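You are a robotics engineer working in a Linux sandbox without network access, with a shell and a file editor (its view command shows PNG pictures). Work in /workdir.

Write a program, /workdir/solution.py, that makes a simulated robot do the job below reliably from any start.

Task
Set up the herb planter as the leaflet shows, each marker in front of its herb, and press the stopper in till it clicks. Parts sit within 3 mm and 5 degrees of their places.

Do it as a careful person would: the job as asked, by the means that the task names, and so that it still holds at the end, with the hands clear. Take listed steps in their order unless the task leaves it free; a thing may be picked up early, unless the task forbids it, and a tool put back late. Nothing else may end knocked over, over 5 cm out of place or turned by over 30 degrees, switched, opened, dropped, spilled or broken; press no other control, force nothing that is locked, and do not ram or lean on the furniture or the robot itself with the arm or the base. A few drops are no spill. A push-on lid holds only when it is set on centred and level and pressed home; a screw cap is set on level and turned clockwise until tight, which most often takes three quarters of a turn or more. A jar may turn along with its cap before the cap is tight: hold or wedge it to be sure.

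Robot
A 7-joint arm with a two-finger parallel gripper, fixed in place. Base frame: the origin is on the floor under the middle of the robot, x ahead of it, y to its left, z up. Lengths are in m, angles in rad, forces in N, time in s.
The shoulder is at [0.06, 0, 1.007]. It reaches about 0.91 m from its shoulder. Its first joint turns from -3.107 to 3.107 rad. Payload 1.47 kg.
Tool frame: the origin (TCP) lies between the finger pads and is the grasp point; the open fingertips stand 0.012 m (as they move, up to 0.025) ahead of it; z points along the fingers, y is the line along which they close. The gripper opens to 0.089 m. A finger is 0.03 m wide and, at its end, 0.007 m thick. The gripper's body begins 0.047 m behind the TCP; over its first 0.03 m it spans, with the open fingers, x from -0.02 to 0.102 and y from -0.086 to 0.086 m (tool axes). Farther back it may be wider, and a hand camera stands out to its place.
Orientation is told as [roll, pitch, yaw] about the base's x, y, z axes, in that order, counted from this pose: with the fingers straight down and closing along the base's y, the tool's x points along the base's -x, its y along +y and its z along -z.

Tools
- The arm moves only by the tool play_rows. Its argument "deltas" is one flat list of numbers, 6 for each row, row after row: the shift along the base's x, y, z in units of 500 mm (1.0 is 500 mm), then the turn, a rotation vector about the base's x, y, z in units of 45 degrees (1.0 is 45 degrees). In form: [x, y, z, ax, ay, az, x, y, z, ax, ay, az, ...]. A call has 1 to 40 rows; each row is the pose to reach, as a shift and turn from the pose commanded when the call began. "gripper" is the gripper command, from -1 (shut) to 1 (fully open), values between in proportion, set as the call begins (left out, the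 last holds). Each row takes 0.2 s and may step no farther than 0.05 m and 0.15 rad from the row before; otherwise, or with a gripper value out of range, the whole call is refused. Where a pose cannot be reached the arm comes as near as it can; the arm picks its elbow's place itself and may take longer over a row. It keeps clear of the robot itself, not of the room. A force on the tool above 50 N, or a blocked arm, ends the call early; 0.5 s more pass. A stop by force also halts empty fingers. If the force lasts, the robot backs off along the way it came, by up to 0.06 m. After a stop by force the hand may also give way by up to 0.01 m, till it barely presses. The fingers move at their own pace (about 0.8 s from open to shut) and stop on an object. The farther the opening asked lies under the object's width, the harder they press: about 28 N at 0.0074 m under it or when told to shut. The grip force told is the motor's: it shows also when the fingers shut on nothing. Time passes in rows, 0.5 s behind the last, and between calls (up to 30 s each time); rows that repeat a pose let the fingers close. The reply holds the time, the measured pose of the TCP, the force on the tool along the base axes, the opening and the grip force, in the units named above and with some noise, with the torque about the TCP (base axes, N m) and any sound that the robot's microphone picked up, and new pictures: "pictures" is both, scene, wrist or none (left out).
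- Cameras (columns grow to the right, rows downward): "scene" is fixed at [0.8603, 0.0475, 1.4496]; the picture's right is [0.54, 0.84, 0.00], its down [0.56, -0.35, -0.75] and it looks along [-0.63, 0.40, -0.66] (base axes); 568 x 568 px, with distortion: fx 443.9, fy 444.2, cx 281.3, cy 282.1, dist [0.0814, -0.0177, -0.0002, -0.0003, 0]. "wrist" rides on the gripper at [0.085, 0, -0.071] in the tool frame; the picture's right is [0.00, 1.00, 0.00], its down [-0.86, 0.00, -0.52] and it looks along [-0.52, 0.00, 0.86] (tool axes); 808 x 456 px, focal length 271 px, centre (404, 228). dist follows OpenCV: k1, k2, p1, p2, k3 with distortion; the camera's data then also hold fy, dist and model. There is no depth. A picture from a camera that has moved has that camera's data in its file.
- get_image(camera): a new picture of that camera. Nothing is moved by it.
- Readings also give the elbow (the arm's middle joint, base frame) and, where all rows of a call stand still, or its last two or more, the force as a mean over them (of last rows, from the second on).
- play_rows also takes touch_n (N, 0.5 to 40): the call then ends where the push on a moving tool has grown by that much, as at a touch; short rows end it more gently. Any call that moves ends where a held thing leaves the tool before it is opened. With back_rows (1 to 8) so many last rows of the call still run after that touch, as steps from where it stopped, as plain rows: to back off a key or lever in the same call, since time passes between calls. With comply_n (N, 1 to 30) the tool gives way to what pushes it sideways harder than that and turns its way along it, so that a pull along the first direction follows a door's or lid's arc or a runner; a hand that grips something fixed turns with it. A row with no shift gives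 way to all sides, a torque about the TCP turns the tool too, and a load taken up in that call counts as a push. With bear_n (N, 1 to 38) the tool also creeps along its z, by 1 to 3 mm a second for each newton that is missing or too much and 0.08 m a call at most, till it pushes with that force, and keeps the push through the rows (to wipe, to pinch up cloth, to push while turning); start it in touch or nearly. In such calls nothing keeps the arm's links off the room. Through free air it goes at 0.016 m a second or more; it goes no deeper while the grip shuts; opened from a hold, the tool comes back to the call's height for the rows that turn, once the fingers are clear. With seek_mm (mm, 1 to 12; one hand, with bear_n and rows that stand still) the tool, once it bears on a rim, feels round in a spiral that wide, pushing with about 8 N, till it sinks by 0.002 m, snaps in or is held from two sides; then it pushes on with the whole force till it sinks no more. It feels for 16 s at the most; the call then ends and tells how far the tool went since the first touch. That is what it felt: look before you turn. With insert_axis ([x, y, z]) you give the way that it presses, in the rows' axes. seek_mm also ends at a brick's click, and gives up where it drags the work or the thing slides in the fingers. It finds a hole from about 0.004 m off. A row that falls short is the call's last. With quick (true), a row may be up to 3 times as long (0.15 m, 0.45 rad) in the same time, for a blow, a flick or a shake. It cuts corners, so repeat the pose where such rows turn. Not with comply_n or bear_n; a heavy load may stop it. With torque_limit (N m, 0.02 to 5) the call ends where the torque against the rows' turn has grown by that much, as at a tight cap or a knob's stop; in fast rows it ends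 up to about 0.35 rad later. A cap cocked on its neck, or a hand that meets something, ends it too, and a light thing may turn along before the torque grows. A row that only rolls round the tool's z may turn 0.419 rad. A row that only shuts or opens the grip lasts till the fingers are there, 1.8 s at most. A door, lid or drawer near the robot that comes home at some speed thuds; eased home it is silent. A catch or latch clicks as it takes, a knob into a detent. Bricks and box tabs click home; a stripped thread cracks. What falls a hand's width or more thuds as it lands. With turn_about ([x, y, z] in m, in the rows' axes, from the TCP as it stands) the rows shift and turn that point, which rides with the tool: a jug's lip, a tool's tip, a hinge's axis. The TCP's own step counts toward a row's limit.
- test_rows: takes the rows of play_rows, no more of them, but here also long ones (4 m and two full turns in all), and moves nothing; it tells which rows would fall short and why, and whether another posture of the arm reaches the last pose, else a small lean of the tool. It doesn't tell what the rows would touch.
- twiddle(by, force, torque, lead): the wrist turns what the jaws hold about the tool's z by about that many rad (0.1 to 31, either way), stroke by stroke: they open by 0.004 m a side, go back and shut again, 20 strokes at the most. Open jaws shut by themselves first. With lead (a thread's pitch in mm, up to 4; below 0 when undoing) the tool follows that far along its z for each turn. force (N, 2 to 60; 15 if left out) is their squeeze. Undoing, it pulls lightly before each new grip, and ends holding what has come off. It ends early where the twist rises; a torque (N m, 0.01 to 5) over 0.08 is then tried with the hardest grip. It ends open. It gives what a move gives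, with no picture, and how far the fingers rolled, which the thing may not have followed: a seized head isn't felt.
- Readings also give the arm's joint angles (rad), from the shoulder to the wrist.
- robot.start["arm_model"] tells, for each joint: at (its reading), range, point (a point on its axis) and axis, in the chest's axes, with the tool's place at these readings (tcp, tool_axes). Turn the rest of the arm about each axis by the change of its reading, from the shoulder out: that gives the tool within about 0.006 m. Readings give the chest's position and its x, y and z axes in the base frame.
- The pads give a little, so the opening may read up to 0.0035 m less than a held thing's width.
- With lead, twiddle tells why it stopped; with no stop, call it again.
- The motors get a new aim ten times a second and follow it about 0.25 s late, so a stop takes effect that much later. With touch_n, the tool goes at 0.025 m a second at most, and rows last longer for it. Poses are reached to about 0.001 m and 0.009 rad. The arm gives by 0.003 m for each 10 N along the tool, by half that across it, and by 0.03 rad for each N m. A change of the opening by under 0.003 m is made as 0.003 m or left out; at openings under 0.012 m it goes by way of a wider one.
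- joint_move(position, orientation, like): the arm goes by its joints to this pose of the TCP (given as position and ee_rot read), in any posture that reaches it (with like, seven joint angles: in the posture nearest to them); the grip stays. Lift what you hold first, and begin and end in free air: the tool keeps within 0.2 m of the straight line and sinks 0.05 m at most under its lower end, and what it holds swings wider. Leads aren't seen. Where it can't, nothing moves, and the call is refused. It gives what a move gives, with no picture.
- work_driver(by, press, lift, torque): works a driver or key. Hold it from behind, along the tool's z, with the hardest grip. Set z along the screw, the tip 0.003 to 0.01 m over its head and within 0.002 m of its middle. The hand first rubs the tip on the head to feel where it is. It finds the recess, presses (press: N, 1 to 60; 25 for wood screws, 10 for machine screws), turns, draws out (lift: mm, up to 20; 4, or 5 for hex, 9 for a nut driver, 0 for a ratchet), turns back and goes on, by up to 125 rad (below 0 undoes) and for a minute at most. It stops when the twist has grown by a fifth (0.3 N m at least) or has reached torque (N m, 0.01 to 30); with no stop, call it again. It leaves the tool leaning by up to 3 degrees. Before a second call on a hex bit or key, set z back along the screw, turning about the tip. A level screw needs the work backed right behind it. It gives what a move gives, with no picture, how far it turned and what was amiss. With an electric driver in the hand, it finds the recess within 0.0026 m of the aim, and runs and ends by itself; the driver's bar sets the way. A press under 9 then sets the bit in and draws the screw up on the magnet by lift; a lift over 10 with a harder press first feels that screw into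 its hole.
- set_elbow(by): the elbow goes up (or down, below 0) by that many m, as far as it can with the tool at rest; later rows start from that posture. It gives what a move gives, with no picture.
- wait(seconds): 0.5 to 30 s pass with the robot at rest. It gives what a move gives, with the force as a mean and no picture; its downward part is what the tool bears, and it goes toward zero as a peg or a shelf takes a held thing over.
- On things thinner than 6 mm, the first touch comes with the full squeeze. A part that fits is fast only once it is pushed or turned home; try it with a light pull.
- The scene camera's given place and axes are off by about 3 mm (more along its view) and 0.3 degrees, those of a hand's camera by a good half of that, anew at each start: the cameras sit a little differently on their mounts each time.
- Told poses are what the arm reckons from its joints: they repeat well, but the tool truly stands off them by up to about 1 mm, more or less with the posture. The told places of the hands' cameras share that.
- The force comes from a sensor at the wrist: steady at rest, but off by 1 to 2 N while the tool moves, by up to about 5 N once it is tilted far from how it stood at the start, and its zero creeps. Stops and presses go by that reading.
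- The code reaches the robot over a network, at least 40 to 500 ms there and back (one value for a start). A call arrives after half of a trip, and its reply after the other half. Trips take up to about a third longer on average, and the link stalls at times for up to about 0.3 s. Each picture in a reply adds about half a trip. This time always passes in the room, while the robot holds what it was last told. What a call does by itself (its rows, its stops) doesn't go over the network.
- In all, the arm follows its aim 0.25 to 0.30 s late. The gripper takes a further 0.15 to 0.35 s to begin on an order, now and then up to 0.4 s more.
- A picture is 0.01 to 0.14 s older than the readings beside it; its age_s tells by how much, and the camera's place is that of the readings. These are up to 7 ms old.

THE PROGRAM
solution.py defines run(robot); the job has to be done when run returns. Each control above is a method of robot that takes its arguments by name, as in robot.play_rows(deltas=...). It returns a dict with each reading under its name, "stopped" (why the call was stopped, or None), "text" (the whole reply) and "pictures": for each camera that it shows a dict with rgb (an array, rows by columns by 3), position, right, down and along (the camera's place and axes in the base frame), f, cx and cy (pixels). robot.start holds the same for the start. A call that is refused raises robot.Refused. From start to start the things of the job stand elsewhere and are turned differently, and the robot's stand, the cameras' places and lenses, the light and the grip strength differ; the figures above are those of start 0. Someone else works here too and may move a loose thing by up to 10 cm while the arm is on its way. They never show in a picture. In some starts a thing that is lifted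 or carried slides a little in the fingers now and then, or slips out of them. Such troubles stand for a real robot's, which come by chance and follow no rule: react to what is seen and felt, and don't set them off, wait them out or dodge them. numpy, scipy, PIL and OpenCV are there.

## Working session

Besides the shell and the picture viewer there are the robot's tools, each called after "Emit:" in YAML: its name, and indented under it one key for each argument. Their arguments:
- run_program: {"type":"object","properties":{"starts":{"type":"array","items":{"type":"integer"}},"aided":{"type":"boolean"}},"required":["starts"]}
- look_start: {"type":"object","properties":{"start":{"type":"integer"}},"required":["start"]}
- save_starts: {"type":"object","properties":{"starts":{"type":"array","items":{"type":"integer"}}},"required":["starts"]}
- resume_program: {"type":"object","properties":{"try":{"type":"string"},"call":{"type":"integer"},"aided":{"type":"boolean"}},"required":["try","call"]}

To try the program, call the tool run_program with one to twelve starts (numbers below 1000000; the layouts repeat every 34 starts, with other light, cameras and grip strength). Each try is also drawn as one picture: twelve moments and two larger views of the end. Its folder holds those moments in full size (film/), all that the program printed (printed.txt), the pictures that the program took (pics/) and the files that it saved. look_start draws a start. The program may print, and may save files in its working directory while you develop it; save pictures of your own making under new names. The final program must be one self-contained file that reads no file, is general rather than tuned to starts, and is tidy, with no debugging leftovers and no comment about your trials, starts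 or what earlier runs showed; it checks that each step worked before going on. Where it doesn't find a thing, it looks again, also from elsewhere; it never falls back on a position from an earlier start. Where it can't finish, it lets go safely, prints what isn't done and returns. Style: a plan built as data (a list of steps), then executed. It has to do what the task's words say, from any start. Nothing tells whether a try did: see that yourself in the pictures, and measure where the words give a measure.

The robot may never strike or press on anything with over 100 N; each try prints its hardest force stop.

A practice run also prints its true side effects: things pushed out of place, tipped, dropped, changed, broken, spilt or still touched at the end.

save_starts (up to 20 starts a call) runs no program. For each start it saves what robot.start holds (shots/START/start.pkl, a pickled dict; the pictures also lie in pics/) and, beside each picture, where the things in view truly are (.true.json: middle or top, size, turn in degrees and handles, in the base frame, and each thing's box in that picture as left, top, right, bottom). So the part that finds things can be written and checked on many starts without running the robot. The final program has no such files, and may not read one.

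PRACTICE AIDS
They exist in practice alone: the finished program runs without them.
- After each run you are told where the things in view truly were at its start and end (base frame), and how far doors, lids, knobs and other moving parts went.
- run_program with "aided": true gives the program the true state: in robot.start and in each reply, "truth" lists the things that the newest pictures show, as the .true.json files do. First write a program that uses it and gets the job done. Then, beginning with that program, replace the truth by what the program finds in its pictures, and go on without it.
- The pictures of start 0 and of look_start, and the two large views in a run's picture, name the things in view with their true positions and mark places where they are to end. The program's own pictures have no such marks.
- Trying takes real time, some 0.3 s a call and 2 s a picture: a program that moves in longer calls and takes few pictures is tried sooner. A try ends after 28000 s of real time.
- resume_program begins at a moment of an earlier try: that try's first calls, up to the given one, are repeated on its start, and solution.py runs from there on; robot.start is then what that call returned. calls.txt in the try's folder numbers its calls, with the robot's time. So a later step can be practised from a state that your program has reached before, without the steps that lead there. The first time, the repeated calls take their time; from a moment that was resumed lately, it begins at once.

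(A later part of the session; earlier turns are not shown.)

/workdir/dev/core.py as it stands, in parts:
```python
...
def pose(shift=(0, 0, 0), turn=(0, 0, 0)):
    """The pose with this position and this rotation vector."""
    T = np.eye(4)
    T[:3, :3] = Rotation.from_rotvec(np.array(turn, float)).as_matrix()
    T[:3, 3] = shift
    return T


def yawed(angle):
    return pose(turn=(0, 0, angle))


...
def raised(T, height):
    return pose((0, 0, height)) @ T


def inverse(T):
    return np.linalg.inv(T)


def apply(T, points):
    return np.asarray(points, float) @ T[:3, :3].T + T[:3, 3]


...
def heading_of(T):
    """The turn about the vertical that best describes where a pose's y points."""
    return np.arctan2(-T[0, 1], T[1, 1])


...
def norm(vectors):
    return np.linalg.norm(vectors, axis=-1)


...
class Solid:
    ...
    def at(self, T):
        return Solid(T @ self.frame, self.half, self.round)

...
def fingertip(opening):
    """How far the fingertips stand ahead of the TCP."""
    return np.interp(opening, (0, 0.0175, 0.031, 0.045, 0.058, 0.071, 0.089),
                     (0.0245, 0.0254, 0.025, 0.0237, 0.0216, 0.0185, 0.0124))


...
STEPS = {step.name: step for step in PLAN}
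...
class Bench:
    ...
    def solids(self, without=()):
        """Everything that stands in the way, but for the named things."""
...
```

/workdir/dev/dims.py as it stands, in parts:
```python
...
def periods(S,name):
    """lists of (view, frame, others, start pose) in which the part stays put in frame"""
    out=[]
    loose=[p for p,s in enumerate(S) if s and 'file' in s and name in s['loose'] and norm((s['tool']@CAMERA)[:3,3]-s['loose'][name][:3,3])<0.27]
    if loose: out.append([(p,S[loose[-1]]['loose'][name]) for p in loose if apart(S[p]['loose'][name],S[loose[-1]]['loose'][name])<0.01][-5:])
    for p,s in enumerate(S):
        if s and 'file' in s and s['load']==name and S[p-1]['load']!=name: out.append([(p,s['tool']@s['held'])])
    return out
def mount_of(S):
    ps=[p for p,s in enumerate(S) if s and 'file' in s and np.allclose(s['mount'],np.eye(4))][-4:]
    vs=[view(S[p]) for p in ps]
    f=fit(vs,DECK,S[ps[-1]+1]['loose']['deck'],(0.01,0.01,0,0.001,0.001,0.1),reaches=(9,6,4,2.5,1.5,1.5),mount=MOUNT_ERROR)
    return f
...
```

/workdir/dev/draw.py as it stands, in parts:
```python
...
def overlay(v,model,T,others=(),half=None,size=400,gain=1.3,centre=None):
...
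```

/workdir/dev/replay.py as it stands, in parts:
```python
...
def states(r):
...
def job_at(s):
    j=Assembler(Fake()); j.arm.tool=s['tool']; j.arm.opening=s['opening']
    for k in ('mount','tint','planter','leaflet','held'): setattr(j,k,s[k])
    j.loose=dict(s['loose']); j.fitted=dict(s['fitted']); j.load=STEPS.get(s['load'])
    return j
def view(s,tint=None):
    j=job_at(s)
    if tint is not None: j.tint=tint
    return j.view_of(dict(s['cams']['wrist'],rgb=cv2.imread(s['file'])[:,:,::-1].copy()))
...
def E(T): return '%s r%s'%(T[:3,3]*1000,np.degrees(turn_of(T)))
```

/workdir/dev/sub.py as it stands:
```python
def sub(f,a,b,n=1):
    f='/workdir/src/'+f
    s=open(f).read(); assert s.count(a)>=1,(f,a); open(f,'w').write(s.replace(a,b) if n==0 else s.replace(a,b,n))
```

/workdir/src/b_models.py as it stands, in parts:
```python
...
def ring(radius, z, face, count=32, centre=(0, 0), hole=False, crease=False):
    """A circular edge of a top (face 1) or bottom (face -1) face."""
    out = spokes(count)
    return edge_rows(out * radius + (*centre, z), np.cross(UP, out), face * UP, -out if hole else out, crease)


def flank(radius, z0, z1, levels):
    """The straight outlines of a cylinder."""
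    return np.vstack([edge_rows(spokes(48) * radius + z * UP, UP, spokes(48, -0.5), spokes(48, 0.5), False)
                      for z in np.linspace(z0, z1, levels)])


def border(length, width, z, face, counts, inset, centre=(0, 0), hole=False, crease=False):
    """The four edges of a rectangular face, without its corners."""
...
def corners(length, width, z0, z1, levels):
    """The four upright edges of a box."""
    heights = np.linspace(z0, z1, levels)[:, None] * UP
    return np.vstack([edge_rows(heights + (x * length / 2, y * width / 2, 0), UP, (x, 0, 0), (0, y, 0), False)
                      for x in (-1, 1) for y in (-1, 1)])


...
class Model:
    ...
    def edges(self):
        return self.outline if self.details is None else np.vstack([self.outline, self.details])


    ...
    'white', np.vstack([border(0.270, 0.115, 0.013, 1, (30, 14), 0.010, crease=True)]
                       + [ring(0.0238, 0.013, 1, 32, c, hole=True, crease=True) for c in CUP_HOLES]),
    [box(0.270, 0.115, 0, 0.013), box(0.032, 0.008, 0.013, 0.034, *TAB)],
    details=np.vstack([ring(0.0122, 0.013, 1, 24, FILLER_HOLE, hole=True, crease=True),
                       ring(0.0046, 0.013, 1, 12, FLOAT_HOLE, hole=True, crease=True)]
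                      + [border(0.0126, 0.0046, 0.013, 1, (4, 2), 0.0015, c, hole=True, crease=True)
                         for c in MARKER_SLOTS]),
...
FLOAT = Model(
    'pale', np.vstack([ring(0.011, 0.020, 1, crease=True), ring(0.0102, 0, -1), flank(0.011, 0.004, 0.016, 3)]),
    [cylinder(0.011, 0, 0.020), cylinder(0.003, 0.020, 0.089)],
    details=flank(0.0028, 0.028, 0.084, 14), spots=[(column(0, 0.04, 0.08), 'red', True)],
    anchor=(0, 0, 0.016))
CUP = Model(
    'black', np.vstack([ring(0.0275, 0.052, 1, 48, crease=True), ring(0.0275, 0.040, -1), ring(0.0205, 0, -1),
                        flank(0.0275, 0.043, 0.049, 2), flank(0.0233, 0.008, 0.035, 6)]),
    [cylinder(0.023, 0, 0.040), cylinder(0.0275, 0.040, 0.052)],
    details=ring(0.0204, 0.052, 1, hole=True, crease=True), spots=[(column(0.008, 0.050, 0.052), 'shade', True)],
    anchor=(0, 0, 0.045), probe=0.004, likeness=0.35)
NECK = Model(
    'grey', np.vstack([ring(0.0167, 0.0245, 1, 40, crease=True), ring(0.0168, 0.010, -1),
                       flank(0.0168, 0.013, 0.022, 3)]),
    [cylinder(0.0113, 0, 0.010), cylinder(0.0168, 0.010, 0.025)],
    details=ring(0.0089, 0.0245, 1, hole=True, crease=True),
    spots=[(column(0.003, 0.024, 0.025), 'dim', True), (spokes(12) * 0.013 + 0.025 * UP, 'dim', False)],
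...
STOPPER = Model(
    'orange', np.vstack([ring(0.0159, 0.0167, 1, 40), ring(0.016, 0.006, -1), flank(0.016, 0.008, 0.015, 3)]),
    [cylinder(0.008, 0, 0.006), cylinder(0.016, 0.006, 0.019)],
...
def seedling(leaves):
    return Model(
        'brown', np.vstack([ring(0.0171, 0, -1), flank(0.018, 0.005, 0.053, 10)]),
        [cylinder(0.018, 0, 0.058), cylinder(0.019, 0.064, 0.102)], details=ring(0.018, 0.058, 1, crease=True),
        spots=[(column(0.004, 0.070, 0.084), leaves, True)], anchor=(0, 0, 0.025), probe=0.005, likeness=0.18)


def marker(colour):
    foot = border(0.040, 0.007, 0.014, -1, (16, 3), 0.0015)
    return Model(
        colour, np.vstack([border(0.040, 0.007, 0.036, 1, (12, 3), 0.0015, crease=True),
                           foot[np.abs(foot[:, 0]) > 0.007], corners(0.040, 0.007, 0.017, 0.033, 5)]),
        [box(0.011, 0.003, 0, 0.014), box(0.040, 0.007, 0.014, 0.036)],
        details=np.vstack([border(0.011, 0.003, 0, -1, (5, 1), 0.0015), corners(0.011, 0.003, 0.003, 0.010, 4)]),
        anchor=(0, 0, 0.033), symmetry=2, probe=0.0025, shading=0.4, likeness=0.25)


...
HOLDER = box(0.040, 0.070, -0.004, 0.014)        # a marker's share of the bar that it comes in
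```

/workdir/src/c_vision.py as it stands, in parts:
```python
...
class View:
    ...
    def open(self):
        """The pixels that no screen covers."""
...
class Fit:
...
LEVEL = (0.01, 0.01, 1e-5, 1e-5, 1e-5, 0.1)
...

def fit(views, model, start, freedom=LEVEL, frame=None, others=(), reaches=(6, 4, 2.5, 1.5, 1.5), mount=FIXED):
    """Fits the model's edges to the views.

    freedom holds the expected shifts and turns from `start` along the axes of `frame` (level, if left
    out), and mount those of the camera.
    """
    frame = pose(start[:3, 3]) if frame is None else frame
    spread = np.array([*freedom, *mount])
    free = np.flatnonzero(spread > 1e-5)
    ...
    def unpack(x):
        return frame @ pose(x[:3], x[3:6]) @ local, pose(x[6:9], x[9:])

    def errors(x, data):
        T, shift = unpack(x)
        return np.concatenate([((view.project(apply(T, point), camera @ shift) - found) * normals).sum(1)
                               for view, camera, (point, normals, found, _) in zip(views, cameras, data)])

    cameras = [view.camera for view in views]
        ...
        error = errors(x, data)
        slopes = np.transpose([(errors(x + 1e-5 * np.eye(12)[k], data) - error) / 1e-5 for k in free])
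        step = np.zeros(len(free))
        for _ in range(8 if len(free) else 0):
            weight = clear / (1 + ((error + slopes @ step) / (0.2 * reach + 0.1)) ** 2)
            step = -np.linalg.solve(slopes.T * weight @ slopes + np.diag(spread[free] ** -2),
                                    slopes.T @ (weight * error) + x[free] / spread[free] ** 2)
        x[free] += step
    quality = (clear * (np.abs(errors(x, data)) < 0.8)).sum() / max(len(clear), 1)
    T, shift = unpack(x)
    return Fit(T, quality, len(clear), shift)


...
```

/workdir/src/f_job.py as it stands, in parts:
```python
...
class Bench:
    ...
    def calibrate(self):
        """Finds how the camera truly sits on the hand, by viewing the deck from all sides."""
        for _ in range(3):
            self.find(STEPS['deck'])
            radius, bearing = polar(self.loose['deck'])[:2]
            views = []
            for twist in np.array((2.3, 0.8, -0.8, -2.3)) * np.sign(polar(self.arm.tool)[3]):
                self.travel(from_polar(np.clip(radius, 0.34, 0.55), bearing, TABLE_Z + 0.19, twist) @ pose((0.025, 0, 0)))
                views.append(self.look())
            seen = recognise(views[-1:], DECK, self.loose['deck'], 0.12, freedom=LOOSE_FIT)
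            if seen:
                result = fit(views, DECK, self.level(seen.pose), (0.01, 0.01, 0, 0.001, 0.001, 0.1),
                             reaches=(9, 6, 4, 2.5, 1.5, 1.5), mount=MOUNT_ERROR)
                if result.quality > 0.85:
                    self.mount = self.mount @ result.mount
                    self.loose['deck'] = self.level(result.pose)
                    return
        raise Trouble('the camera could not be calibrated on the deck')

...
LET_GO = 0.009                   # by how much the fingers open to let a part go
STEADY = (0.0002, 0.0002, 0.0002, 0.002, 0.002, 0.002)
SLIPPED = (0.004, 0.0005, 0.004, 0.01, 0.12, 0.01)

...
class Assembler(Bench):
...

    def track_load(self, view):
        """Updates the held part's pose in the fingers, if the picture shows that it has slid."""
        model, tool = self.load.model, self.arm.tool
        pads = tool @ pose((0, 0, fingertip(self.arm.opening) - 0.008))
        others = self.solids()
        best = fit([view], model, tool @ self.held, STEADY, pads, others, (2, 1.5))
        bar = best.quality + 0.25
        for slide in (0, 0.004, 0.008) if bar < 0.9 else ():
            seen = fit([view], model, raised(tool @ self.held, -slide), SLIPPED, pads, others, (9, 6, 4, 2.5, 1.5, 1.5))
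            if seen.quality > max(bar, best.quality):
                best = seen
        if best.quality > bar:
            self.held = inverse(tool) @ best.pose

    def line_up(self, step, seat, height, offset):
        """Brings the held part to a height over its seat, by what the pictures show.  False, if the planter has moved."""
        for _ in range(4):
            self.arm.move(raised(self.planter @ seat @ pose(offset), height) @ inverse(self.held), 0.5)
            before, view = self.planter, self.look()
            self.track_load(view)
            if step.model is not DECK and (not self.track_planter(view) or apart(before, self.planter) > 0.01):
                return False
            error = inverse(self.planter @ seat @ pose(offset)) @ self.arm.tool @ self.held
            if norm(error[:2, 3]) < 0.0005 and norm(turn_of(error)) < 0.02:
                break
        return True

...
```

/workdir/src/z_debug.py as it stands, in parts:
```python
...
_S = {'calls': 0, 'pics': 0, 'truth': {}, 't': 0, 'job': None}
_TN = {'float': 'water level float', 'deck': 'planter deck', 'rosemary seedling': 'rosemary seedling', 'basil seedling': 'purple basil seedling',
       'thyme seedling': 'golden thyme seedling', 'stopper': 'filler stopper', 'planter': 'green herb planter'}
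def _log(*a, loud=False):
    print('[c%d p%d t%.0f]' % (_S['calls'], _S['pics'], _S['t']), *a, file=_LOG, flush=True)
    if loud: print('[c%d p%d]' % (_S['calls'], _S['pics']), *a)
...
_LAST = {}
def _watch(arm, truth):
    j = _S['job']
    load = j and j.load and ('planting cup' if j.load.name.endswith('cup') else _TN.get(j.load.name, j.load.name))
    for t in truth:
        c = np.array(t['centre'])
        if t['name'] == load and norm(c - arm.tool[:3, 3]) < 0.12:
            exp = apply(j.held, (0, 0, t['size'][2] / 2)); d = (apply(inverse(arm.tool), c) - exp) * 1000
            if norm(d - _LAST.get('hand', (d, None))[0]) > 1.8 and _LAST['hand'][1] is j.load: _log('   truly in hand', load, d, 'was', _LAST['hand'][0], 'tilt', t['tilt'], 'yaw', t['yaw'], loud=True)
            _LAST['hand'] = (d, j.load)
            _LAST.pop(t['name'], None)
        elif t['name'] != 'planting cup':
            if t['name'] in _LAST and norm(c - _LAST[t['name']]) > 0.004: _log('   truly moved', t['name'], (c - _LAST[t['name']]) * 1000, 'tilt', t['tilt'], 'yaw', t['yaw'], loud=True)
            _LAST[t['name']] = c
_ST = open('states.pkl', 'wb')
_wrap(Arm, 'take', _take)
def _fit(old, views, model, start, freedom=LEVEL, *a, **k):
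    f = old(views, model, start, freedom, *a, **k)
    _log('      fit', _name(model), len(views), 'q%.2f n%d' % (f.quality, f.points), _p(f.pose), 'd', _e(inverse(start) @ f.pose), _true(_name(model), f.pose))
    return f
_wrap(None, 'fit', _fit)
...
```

```bash
cd /workdir && cat > tmp/f7.py <<'E'
from dims import *
S=states(sys.argv[1]); f=mount_of(S)
for s in S:
    if s: s['mount']=f.mount
ims=[]
for name in sys.argv[2:]:
    model=STEPS[name].model; pers=periods(S,name)
    ps=pers[0][-3:]+pers[1]
    for p,T in ps:
        v=view(S[p]); j=job_at(S[p]); oth=j.solids([name])+([HOLDER.at(T)] if 'marker' in name and not j.load else [])
        r=fit([v],model,T,(0.0003,0.0003,0.004,0.002,0.002,0.01) if j.load else LEVEL,others=oth)
        h=model.edges[:,2].max()
        im=overlay(v,model,r.pose,oth,size=330,gain=1.5,centre=apply(r.pose,(0,0,h/2)),half=max(0.65*h,1.4*norm(model.edges[:,:2]).max()))
        cv2.putText(im,'%d q%.2f'%(p,r.quality),(5,20),0,0.6,(255,255,255)); ims.append(im)
sgrid(ims,4)
E
dev/py tmp/f7.py 015 "basil cup" "basil seedling" "thyme marker" "filler neck"
```

```text
(no output)
```

View /workdir/tmp/a.png

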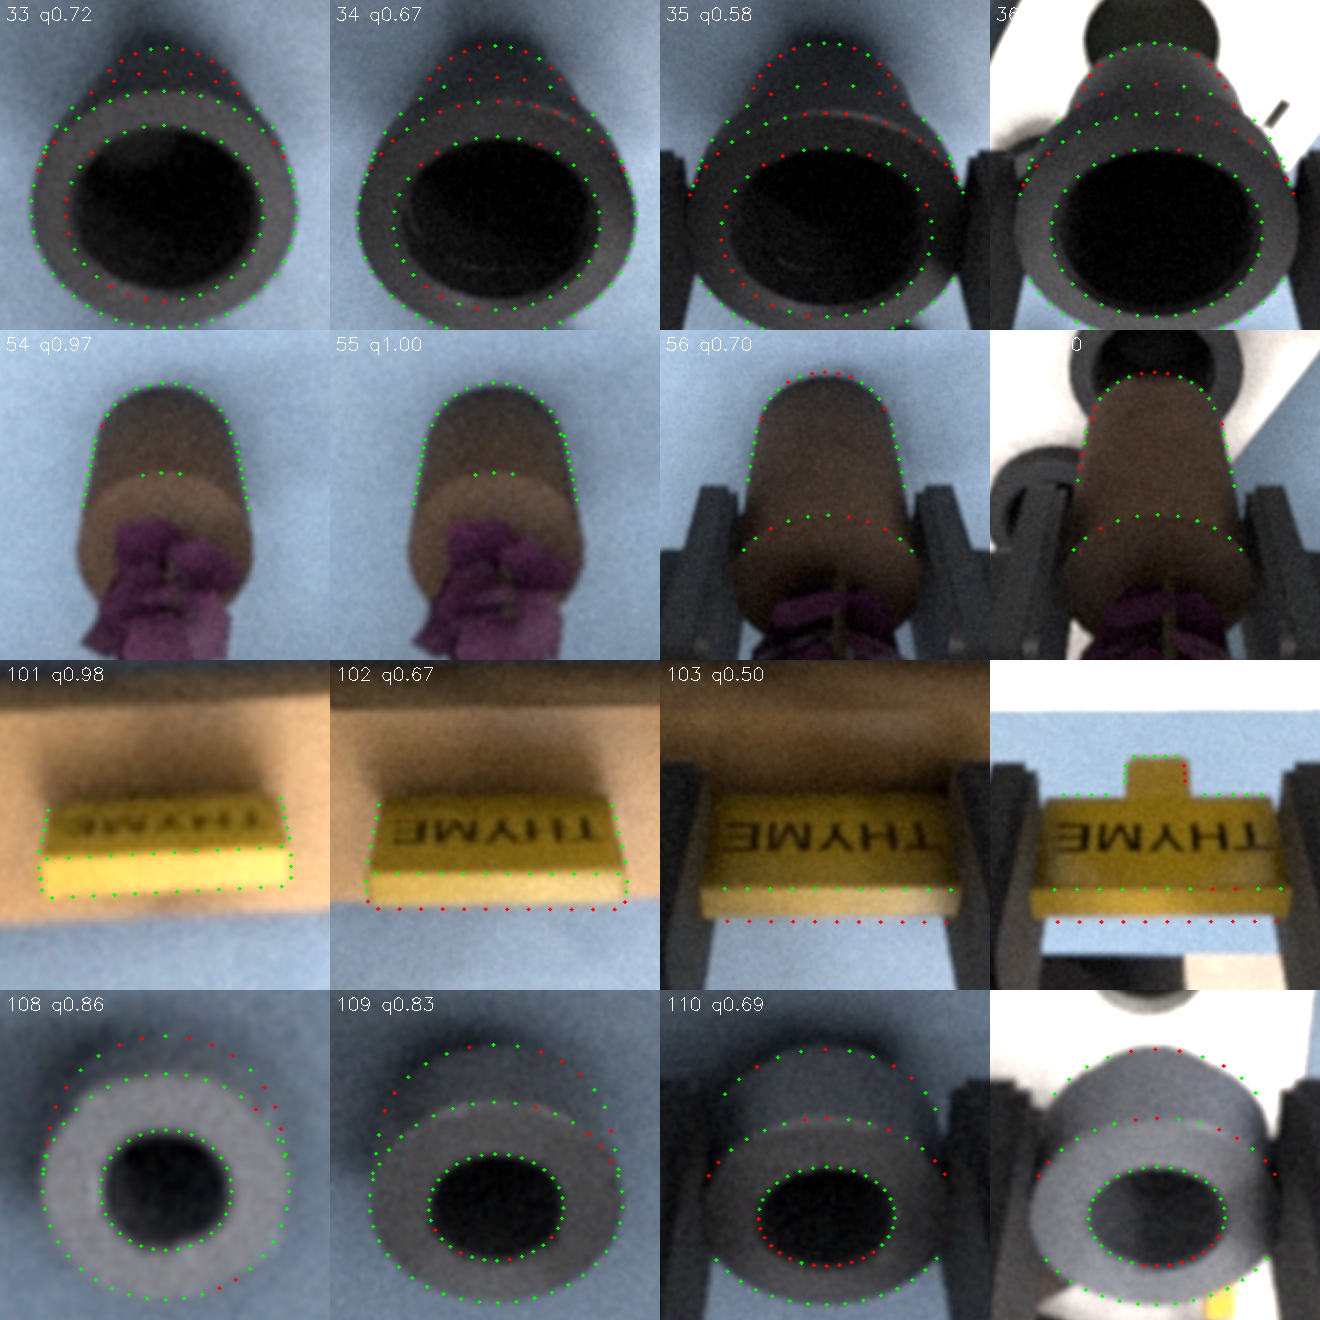

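```bash
cd /workdir && cat > tmp/e.py <<'E'
from sub import sub
b='b_models.py'
sub(b,"ring(0.0102, 0, -1)","ring(0.0105, 0.0002, -1)")
sub(b,"flank(0.0028,","flank(0.003,")
sub(b,"ring(0.0238,","ring(0.024,"); sub(b,"ring(0.0122,","ring(0.0125,"); sub(b,"ring(0.0046,","ring(0.0049,"); sub(b,"border(0.0126, 0.0046,","border(0.013, 0.005,")
sub(b,"ring(0.0275, 0.052, 1, 48, crease=True), ring(0.0275, 0.040, -1), ring(0.0205, 0, -1)","ring(0.0274, 0.052, 1, 48, crease=True), ring(0.0278, 0.040, -1), ring(0.021, 0, -1)")
sub(b,"flank(0.0275, 0.043, 0.049, 2), flank(0.0233,","flank(0.0279, 0.043, 0.049, 2), flank(0.0234,")
sub(b,"ring(0.0204, 0.052","ring(0.0205, 0.052")
sub(b,"ring(0.0171, 0, -1)","ring(0.0173, 0.0007, -1)")
sub(b,"foot = border(0.040, 0.007, 0.014,","foot = border(0.0396, 0.0065, 0.0143,")
sub(b,"border(0.040, 0.007, 0.036, 1","border(0.0394, 0.0061, 0.036, 1")
sub(b,"corners(0.040, 0.007, 0.017","corners(0.0397, 0.0067, 0.017")
sub(b,"ring(0.0167, 0.0245,","ring(0.0167, 0.0243,"); sub(b,"ring(0.0089, 0.0245,","ring(0.0091, 0.0245,")
sub(b,"ring(0.0159, 0.0167,","ring(0.0158, 0.017,")
c='c_vision.py'
sub(c,"    quality = (clear * (np.abs(errors(x, data)) < 0.8)).sum() / max(len(clear), 1)\n    T, shift = unpack(x)\n",
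"""    T, shift = unpack(x)
    tolerance = np.concatenate([0.5 + 0.0003 * view.lens['f'] / norm(apply(T, d[0]) - view.eye) for view, d in zip(views, data)])
    quality = (clear * (np.abs(errors(x, data)) < tolerance)).sum() / max(len(clear), 1)
""")
sub(c,"reaches=(6, 4, 2.5, 1.5, 1.5)","reaches=(6, 4, 2.5, 2, 2)")
f='f_job.py'
sub(f,"reaches=(9, 6, 4, 2.5, 1.5, 1.5), mount","reaches=(9, 6, 4, 2.5, 2, 2), mount")
s=open('/workdir/src/'+f).read()
a=s.index("    def track_load"); e=s.index("    def line_up")
s=s[:a]+'''    def track_load(self, view):
        """Updates the held part's pose in the fingers, if the picture shows that it has slid."""
        model, tool, others = self.load.model, self.arm.tool, self.solids()
        part = tool @ self.held
        pads = pose(apply(tool, (0, 0, fingertip(self.arm.opening) - 0.008)), (0, 0, heading_of(tool)))
        best = fit([view], model, part, STEADY, pads, others, (2, 2))
        quality = best.quality
        for freedom, enough, gain in ((SLID, 0.9, 0.12), (SWUNG, 0.6, 0.2)):
            if quality < enough:
                best = max((fit([view], model, raised(part, -slide), freedom, pads, others)
                            for slide in (0, 0.003, 0.006, 0.010, 0.014)), key=lambda seen: seen.quality)
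                if best.quality > max(quality + gain, 0.5):
                    self.held, quality = inverse(tool) @ best.pose, best.quality

'''+s[e:]
s=s.replace("SLIPPED = (0.004, 0.0005, 0.004, 0.01, 0.12, 0.01)","SLID = (0.0001, 0.0001, 0.004, 0.001, 0.001, 0.001)\nSWUNG = (0.001, 0.0002, 0.004, 0.003, 0.12, 0.003)").replace("STEADY = (0.0002, 0.0002, 0.0002, 0.002, 0.002, 0.002)","STEADY = (0.0001, 0.0001, 0.0001, 0.001, 0.001, 0.001)")
open('/workdir/src/'+f,'w').write(s)
s=open('/workdir/src/z_debug.py').read()
a=s.index("def _watch"); e=s.index("_ST = open(")
s=s[:a]+'''def _watch(arm, truth):
    j = _S['job']
    load = j and j.load and ('planting cup' if j.load.name.endswith('cup') else _TN.get(j.load.name, j.load.name))
    if not load: _LAST.pop('hand', None)
    cand = [t for t in truth if t['name'] == load]
    if cand:
        if 'hand' not in _LAST: _LAST['hand'] = dict(held=j.held, w=arm.opening, d=None)
        H = _LAST['hand']; exp = apply(arm.tool @ H['held'], (0, 0, cand[0]['size'][2] / 2))
        t = min(cand, key=lambda t: norm(t['centre'] - exp)); d = (t['centre'] - exp) * 1000
        if H['d'] is None: H['d'], H['tilt'] = d, t['tilt']
        if arm.opening < H['w'] + 0.003 and (norm(d - H['d']) > 2.2 or abs(t['tilt'] - H['tilt']) > 1):
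            _log('   truly slid', load, (d - H['d']) @ yawed(heading_of(arm.tool))[:3, :3], 'tilt', t['tilt'], 'w', arm.opening, loud=True); H['d'], H['tilt'] = d, t['tilt']
    for t in truth:
        c = np.array(t['centre'])
        if t['name'] == load or (j and j.load is None and norm(c - arm.tool[:3, 3]) < 0.07): _LAST.pop(t['name'], None)
        elif t['name'] != 'planting cup':
            if t['name'] in _LAST and norm(c - _LAST[t['name']]) > 0.004: _log('   truly moved', t['name'], (c - _LAST[t['name']]) * 1000, 'tilt', t['tilt'], 'yaw', t['yaw'], loud=True)
            _LAST[t['name']] = c
'''+s[e:]
open('/workdir/src/z_debug.py','w').write(s)
E
dev/py tmp/e.py && dev/mk.sh dbg; dev/py dev/dims.py 015 | grep " q "; cat > tmp/f8.py <<'E'
from dims import *
S=states(sys.argv[1]); f=mount_of(S); held=None
for p,s in enumerate(S):
    if not s or 'file' not in s: continue
    s['mount']=f.mount
    if s['load'] and S[p-1]['load']!=s['load']:
        s0=S[p-1]; j=job_at(s0); m=STEPS[s['load']].model; T=s0['loose'][s['load']]
        r=fit([view(s0)],m,T,(0.002, 0.002, 0.0003, 0.002, 0.002, 0.03),others=j.solids([s['load']])+([HOLDER.at(T)] if 'marker' in s['load'] else [])); held=inverse(s0['tool'])@r.pose; print('\n',s['load'],'q%.2f'%r.quality,end=': ')
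    if s['load']:
        j=job_at(s); j.held=held; v=view(s)
        q=fit([v],j.load.model,s['tool']@held,STEADY,None,j.solids(),(2,2)).quality
        j.track_load(v); print('%.2f'%q,end=' ')
        if j.held is not held: print('p%d'%p,E(inverse(held)@j.held),end=' '); held=j.held
E
dev/py tmp/f8.py 015
```

```text
float q [0.87 0.89 0.92]
deck q [1. 1. 1.]
rosemary cup q [0.73 0.8  0.83]
rosemary seedling q [0.76 0.81 0.83]
rosemary marker q [0.47 0.69 0.82]
filler neck q [0.84 0.85 0.87]
stopper q [0.73 0.78 0.84]

 float q0.98: 0.87 0.74 
 deck q1.00: 0.98 1.00 1.00 
 rosemary cup q0.89: 0.88 0.84 0.85 0.85 0.88 
 basil cup q0.74: 0.88 0.88 0.82 0.85 0.87 
 thyme cup q0.82: 0.82 0.81 
 rosemary seedling q0.89: 0.80 0.84 
 basil seedling q0.90: 0.80 0.88 
 thyme seedling q0.94: 0.82 0.83 0.80 0.85 0.83 
 rosemary marker q0.71: 0.08 p73 [-0.01 -0.   -2.48] r[ 0.  0. -0.] 0.85 0.91 0.90 0.80 0.87 0.85 0.91 0.87 0.85 0.92 0.94 0.89 0.90 0.86 0.91 0.91 0.86 
 basil marker q0.96: 0.07 p95 [ 0.02  0.01 -4.44] r[ 0. -0.  0.] 0.96 1.00 1.00 1.00 
 thyme marker q1.00: 0.86 0.95 1.00 
 filler neck q0.88: 0.89 0.85 0.78 
 stopper q0.90: 0.95 0.91 
```

Emit:
run_program:
  starts: [100,101,102,103,104,105]
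  aided: true

```text
start 100: the program ran to its end; ended at 457 s after 168 calls; force stops 0; side effects: none; picture: runs/016_start100/film.png
truly, at the start (base frame, m): green herb planter middle [0.511, -0.022, 0.772], turned -88.0 degrees; water level float middle [0.332, -0.208, 0.784], turned -88.0 degrees; planter deck middle [0.37, -0.01, 0.757], turned -88.0 degrees; planting cup middle [0.4, 0.259, 0.766], turned 65.0 degrees; rosemary seedling middle [0.526, 0.183, 0.791], turned -51.0 degrees; rosemary marker middle [0.531, -0.26, 0.762], turned 9.0 degrees; planting cup middle [0.53, 0.294, 0.766], turned 8.0 degrees; purple basil seedling middle [0.392, 0.361, 0.791], turned -12.0 degrees; basil marker middle [0.401, -0.28, 0.762], turned 9.0 degrees; planting cup middle [0.644, 0.023, 0.766], turned -80.0 degrees; golden thyme seedling middle [0.614, 0.248, 0.791], turned 126.0 degrees; thyme marker middle [0.466, -0.27, 0.762], turned 9.0 degrees; filler neck middle [0.654, -0.123, 0.752], turned 71.0 degrees; filler stopper middle [0.543, -0.196, 0.749], turned -89.0 degrees; stock carton middle [0.39, 0.56, 0.751], turned 5.0 degrees; butter portion middle [0.52, 0.555, 0.751], turned -10.0 degrees
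truly, at the end (base frame, m): green herb planter middle [0.511, -0.022, 0.772], turned -88.0 degrees; water level float middle [0.544, -0.126, 0.789], turned -146.0 degrees; planter deck middle [0.511, -0.022, 0.815], turned -88.0 degrees; planting cup middle [0.522, 0.003, 0.797], turned 142.0 degrees; rosemary seedling middle [0.52, 0.073, 0.826], turned 112.0 degrees; rosemary marker middle [0.531, -0.26, 0.762], turned 9.0 degrees; planting cup middle [0.519, 0.073, 0.797], turned -6.0 degrees; purple basil seedling middle [0.452, 0.302, 0.791], turned 39.0 degrees; basil marker middle [0.401, -0.28, 0.762], turned 9.0 degrees; planting cup middle [0.524, -0.068, 0.797], turned -93.0 degrees; golden thyme seedling middle [0.614, 0.248, 0.791], turned 126.0 degrees; thyme marker middle [0.466, -0.27, 0.762], turned 9.0 degrees; filler neck middle [0.654, -0.123, 0.752], turned 71.0 degrees; filler stopper middle [0.543, -0.196, 0.749], turned -89.0 degrees; butter portion middle [0.52, 0.555, 0.751], turned -10.0 degrees; stock carton middle [0.39, 0.56, 0.751], turned 5.0 degrees
[c168 p59]    truly slid purple basil seedling [   8.7  -27.5 -156.8] tilt 0 w 0.0243
[c168 p59] TROUBLE a move was stopped: stopped in row 23: the held thing left the tool; the commanded pose is now the measured one ['do', 'place', 'travel', 'follow']
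Not done: a move was stopped: stopped in row 23: the held thing left the tool; the commanded pose is now the measured one

start 101: the program ran to its end; ended at 851 s after 307 calls; force stops 0; side effects: none; picture: runs/016_start101/film.png
truly, at the start (base frame, m): green herb planter middle [0.451, 0.478, 0.772], turned -66.0 degrees; water level float middle [0.505, 0.252, 0.784], turned -36.0 degrees; planter deck middle [0.337, 0.335, 0.757], turned -42.0 degrees; planting cup middle [0.046, 0.667, 0.766], turned 46.0 degrees; rosemary seedling middle [0.192, 0.577, 0.791], turned -156.0 degrees; rosemary marker middle [0.652, 0.26, 0.762], turned 43.0 degrees; planting cup middle [0.101, 0.549, 0.766], turned 61.0 degrees; purple basil seedling middle [0.241, 0.675, 0.791], turned -164.0 degrees; basil marker middle [0.556, 0.17, 0.762], turned 43.0 degrees; planting cup middle [0.342, 0.698, 0.766], turned -174.0 degrees; golden thyme seedling middle [0.15, 0.711, 0.791], turned 70.0 degrees; thyme marker middle [0.604, 0.215, 0.762], turned 43.0 degrees; filler neck middle [0.694, 0.178, 0.752], turned -10.0 degrees; filler stopper middle [0.658, 0.414, 0.749], turned -15.0 degrees; marker holder middle [0.604, 0.215, 0.749], turned -47.0 degrees
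truly, at the end (base frame, m): green herb planter middle [0.451, 0.478, 0.772], turned -66.0 degrees; water level float middle [0.522, 0.394, 0.789], turned -12.0 degrees; planter deck middle [0.451, 0.477, 0.815], turned -66.0 degrees; planting cup middle [0.48, 0.441, 0.797], turned -51.0 degrees; rosemary seedling middle [0.423, 0.569, 0.826], turned 123.0 degrees; rosemary marker middle [0.375, 0.547, 0.815], turned 115.0 degrees; planting cup middle [0.451, 0.505, 0.797], turned 25.0 degrees; purple basil seedling middle [0.452, 0.505, 0.826], turned -125.0 degrees; basil marker middle [0.404, 0.483, 0.815], turned -65.0 degrees; planting cup middle [0.422, 0.569, 0.797], turned -135.0 degrees; golden thyme seedling middle [0.481, 0.441, 0.826], turned 64.0 degrees; thyme marker middle [0.433, 0.419, 0.815], turned 115.0 degrees; filler neck middle [0.473, 0.369, 0.813], turned 14.0 degrees; filler stopper middle [0.473, 0.369, 0.83], turned -111.0 degrees; marker holder middle [0.604, 0.215, 0.749], turned -47.0 degrees; leaflet middle [0.665, 0.675, 0.873], turned -60.0 degrees
[c236 p82]    SLID basil marker [0.  0.  0.5] r[-0. -0.  0.]

start 102: the program ran to its end; ended at 568 s after 218 calls; force stops 0; side effects: none; picture: runs/016_start102/film.png
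truly, at the start (base frame, m): green herb planter middle [0.295, 0.528, 0.772], turned 5.0 degrees; water level float middle [0.57, 0.481, 0.784], turned -30.0 degrees; planter deck middle [0.288, 0.366, 0.757], turned 6.0 degrees; planting cup middle [-0.001, 0.341, 0.766], turned -147.0 degrees; rosemary seedling middle [-0.108, 0.591, 0.791], turned -26.0 degrees; rosemary marker middle [0.637, 0.545, 0.762], turned 93.0 degrees; planting cup middle [0.065, 0.741, 0.766], turned 93.0 degrees; purple basil seedling middle [0.04, 0.479, 0.791], turned -168.0 degrees; basil marker middle [0.644, 0.413, 0.762], turned 93.0 degrees; planting cup middle [0.083, 0.61, 0.766], turned -148.0 degrees; golden thyme seedling middle [0.076, 0.326, 0.791], turned -90.0 degrees; thyme marker middle [0.64, 0.479, 0.762], turned 93.0 degrees; filler neck middle [0.487, 0.539, 0.752], turned -158.0 degrees; filler stopper middle [0.479, 0.452, 0.749], turned -28.0 degrees; stock carton middle [-0.21, 0.39, 0.751], turned 95.0 degrees; butter portion middle [-0.205, 0.52, 0.751], turned 80.0 degrees
truly, at the end (base frame, m): green herb planter middle [0.295, 0.528, 0.772], turned 5.0 degrees; water level float middle [0.398, 0.566, 0.789], turned 66.0 degrees; planter deck middle [0.295, 0.528, 0.815], turned 5.0 degrees; planting cup middle [0.269, 0.539, 0.797], turned 37.0 degrees; rosemary seedling middle [0.199, 0.532, 0.826], turned -37.0 degrees; rosemary marker middle [0.637, 0.545, 0.762], turned 93.0 degrees; planting cup middle [0.34, 0.544, 0.797], turned 157.0 degrees; purple basil seedling middle [0.27, 0.538, 0.826], turned 31.0 degrees; basil marker middle [0.644, 0.413, 0.762], turned 93.0 degrees; planting cup middle [0.199, 0.532, 0.797], turned 142.0 degrees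; golden thyme seedling middle [0.385, 0.512, 0.833], turned -144.0 degrees; thyme marker middle [0.64, 0.479, 0.762], turned 93.0 degrees; filler neck middle [0.487, 0.539, 0.752], turned -158.0 degrees; filler stopper middle [0.479, 0.452, 0.749], turned -28.0 degrees; leaflet middle [0.411, 0.759, 0.873], turned 5.0 degrees; marker holder middle [0.64, 0.479, 0.749], turned 3.0 degrees
[c218 p78] TROUBLE a move was stopped: stopped in row 11: the held thing left the tool; the commanded pose is now the measured one ['do', 'pick', 'approach', 'travel', 'follow']
Not done: a move was stopped: stopped in row 11: the held thing left the tool; the commanded pose is now the measured one

start 103: the program ran to its end; ended at 894 s after 325 calls; force stops 0; side effects: none; picture: runs/016_start103/film.png
truly, at the start (base frame, m): green herb planter middle [0.485, -0.08, 0.772], turned -90.0 degrees; water level float middle [0.395, -0.295, 0.784], turned -71.0 degrees; planter deck middle [0.319, -0.115, 0.757], turned 104.0 degrees; planting cup middle [0.688, 0.208, 0.766], turned -62.0 degrees; rosemary seedling middle [0.29, 0.128, 0.791], turned -107.0 degrees; rosemary marker middle [0.421, -0.363, 0.762], turned 8.0 degrees; planting cup middle [0.383, 0.161, 0.766], turned -22.0 degrees; purple basil seedling middle [0.62, 0.065, 0.791], turned -7.0 degrees; basil marker middle [0.291, -0.382, 0.762], turned 8.0 degrees; planting cup middle [0.518, 0.138, 0.766], turned -54.0 degrees; golden thyme seedling middle [0.339, 0.246, 0.791], turned 11.0 degrees; thyme marker middle [0.356, -0.373, 0.762], turned 8.0 degrees; filler neck middle [0.523, -0.489, 0.752], turned 104.0 degrees; filler stopper middle [0.449, -0.299, 0.749], turned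 43.0 degrees; stock carton middle [0.34, 0.46, 0.751], turned 5.0 degrees; butter portion middle [0.47, 0.455, 0.751], turned -10.0 degrees
truly, at the end (base frame, m): green herb planter middle [0.485, -0.08, 0.772], turned -90.0 degrees; water level float middle [0.515, -0.186, 0.789], turned -56.0 degrees; planter deck middle [0.485, -0.081, 0.815], turned -90.0 degrees; planting cup middle [0.496, -0.126, 0.797], turned -91.0 degrees; rosemary seedling middle [0.497, 0.015, 0.826], turned -121.0 degrees; rosemary marker middle [0.445, 0.015, 0.815], turned 90.0 degrees; planting cup middle [0.498, 0.014, 0.797], turned 23.0 degrees; purple basil seedling middle [0.497, -0.056, 0.826], turned 40.0 degrees; basil marker middle [0.445, -0.055, 0.815], turned 90.0 degrees; planting cup middle [0.497, -0.056, 0.797], turned 140.0 degrees; golden thyme seedling middle [0.497, -0.125, 0.826], turned 101.0 degrees; thyme marker middle [0.445, -0.126, 0.815], turned 91.0 degrees; filler neck middle [0.461, -0.188, 0.813], turned 180.0 degrees; filler stopper middle [0.461, -0.188, 0.83], turned 73.0 degrees; marker holder middle [0.356, -0.373, 0.749], turned -82.0 degrees; leaflet middle [0.797, -0.094, 0.873], turned -84.0 degrees

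start 104: the program ran to its end; ended at 1040 s after 373 calls; force stops 0; side effects: none; picture: runs/016_start104/film.png
truly, at the start (base frame, m): green herb planter middle [0.464, 0.469, 0.772], turned -60.0 degrees; water level float middle [0.51, 0.154, 0.784], turned -23.0 degrees; planter deck middle [0.336, 0.328, 0.757], turned -42.0 degrees; planting cup middle [0.291, 0.804, 0.766], turned -36.0 degrees; rosemary seedling middle [0.354, 0.643, 0.791], turned -114.0 degrees; rosemary marker middle [0.693, 0.22, 0.762], turned 45.0 degrees; planting cup middle [0.155, 0.569, 0.766], turned -141.0 degrees; purple basil seedling middle [0.148, 0.675, 0.791], turned 36.0 degrees; basil marker middle [0.599, 0.127, 0.762], turned 45.0 degrees; planting cup middle [0.279, 0.574, 0.766], turned 127.0 degrees; golden thyme seedling middle [0.063, 0.579, 0.791], turned -3.0 degrees; thyme marker middle [0.646, 0.173, 0.762], turned 45.0 degrees; filler neck middle [0.684, 0.112, 0.752], turned -144.0 degrees; filler stopper middle [0.497, 0.24, 0.749], turned 40.0 degrees; marker holder middle [0.646, 0.173, 0.749], turned -45.0 degrees
truly, at the end (base frame, m): green herb planter middle [0.464, 0.469, 0.772], turned -60.0 degrees; water level float middle [0.543, 0.393, 0.789], turned 8.0 degrees; planter deck middle [0.463, 0.468, 0.815], turned -60.0 degrees; planting cup middle [0.426, 0.556, 0.797], turned -157.0 degrees; rosemary seedling middle [0.427, 0.556, 0.826], turned -66.0 degrees; rosemary marker middle [0.381, 0.53, 0.815], turned 120.0 degrees; planting cup middle [0.462, 0.497, 0.797], turned 40.0 degrees; purple basil seedling middle [0.462, 0.496, 0.826], turned 170.0 degrees; basil marker middle [0.416, 0.47,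 0.815], turned 120.0 degrees; planting cup middle [0.496, 0.435, 0.797], turned 36.0 degrees; golden thyme seedling middle [0.496, 0.435, 0.826], turned -94.0 degrees; thyme marker middle [0.451, 0.409, 0.815], turned 119.0 degrees; filler neck middle [0.496, 0.364, 0.813], turned -162.0 degrees; filler stopper middle [0.496, 0.364, 0.83], turned 26.0 degrees; marker holder middle [0.646, 0.173, 0.749], turned -45.0 degrees; leaflet middle [0.625, 0.717, 0.873], turned -28.0 degrees
[c174 p63]    SLID rosemary seedling [ 0.  -0.  -0.8] r[-0. -0.  0.]
[c216 p76]    SLID thyme seedling [ 0.  0. -1.] r[ 0. -0. -0.]
[c262 p90]    truly slid basil marker [ 0.7 -0.3 -2.7] tilt 0 w 0.04
[c263 p91]    SLID basil marker [ 0.   0.  -2.1] r[ 0. -0.  0.]
[c285 p98]    SLID thyme marker [-0.   0.  -3.2] r[-0.  0. -0.]

start 105: the program ran to its end; ended at 354 s after 126 calls; force stops 0; side effects: none; picture: runs/016_start105/film.png
truly, at the start (base frame, m): green herb planter middle [0.474, -0.379, 0.772], turned -83.0 degrees; water level float middle [0.428, -0.553, 0.784], turned -122.0 degrees; planter deck middle [0.298, -0.343, 0.757], turned -92.0 degrees; planting cup middle [0.576, -0.191, 0.766], turned 93.0 degrees; rosemary seedling middle [0.511, -0.06, 0.791], turned 68.0 degrees; rosemary marker middle [0.462, -0.654, 0.762], turned -1.0 degrees; planting cup middle [0.691, -0.181, 0.766], turned 128.0 degrees; purple basil seedling middle [0.414, -0.143, 0.791], turned -134.0 degrees; basil marker middle [0.33, -0.652, 0.762], turned -1.0 degrees; planting cup middle [0.639, 0.021, 0.766], turned -20.0 degrees; golden thyme seedling middle [0.403, -0.056, 0.791], turned -147.0 degrees; thyme marker middle [0.396, -0.653, 0.762],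 turned -1.0 degrees; filler neck middle [0.359, -0.582, 0.752], turned -140.0 degrees; filler stopper middle [0.586, -0.604, 0.749], turned -75.0 degrees; marker holder middle [0.396, -0.653, 0.749], turned -91.0 degrees
truly, at the end (base frame, m): green herb planter middle [0.474, -0.379, 0.772], turned -83.0 degrees; water level float middle [0.517, -0.481, 0.789], turned -100.0 degrees; planter deck middle [0.474, -0.38, 0.815], turned -83.0 degrees; planting cup middle [0.483, -0.354, 0.797], turned 161.0 degrees; rosemary seedling middle [0.511, -0.06, 0.791], turned 68.0 degrees; rosemary marker middle [0.462, -0.654, 0.762], turned -1.0 degrees; planting cup middle [0.643, -0.246, 0.766], turned 128.0 degrees; purple basil seedling middle [0.414, -0.143, 0.791], turned -134.0 degrees; basil marker middle [0.33, -0.652, 0.762], turned -1.0 degrees; thyme marker middle [0.396, -0.653, 0.762], turned -1.0 degrees; filler neck middle [0.359, -0.582, 0.752], turned -140.0 degrees; filler stopper middle [0.586, -0.604, 0.749], turned -75.0 degrees; leaflet middle [0.748, -0.505, 0.873], turned -82.0 degrees; butter portion middle [0.47, 0.155, 0.751], turned -10.0 degrees
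[c126 p44] TROUBLE the fingers missed the thyme cup ['run', 'do', 'pick']
Not done: the fingers missed the thyme cup
```

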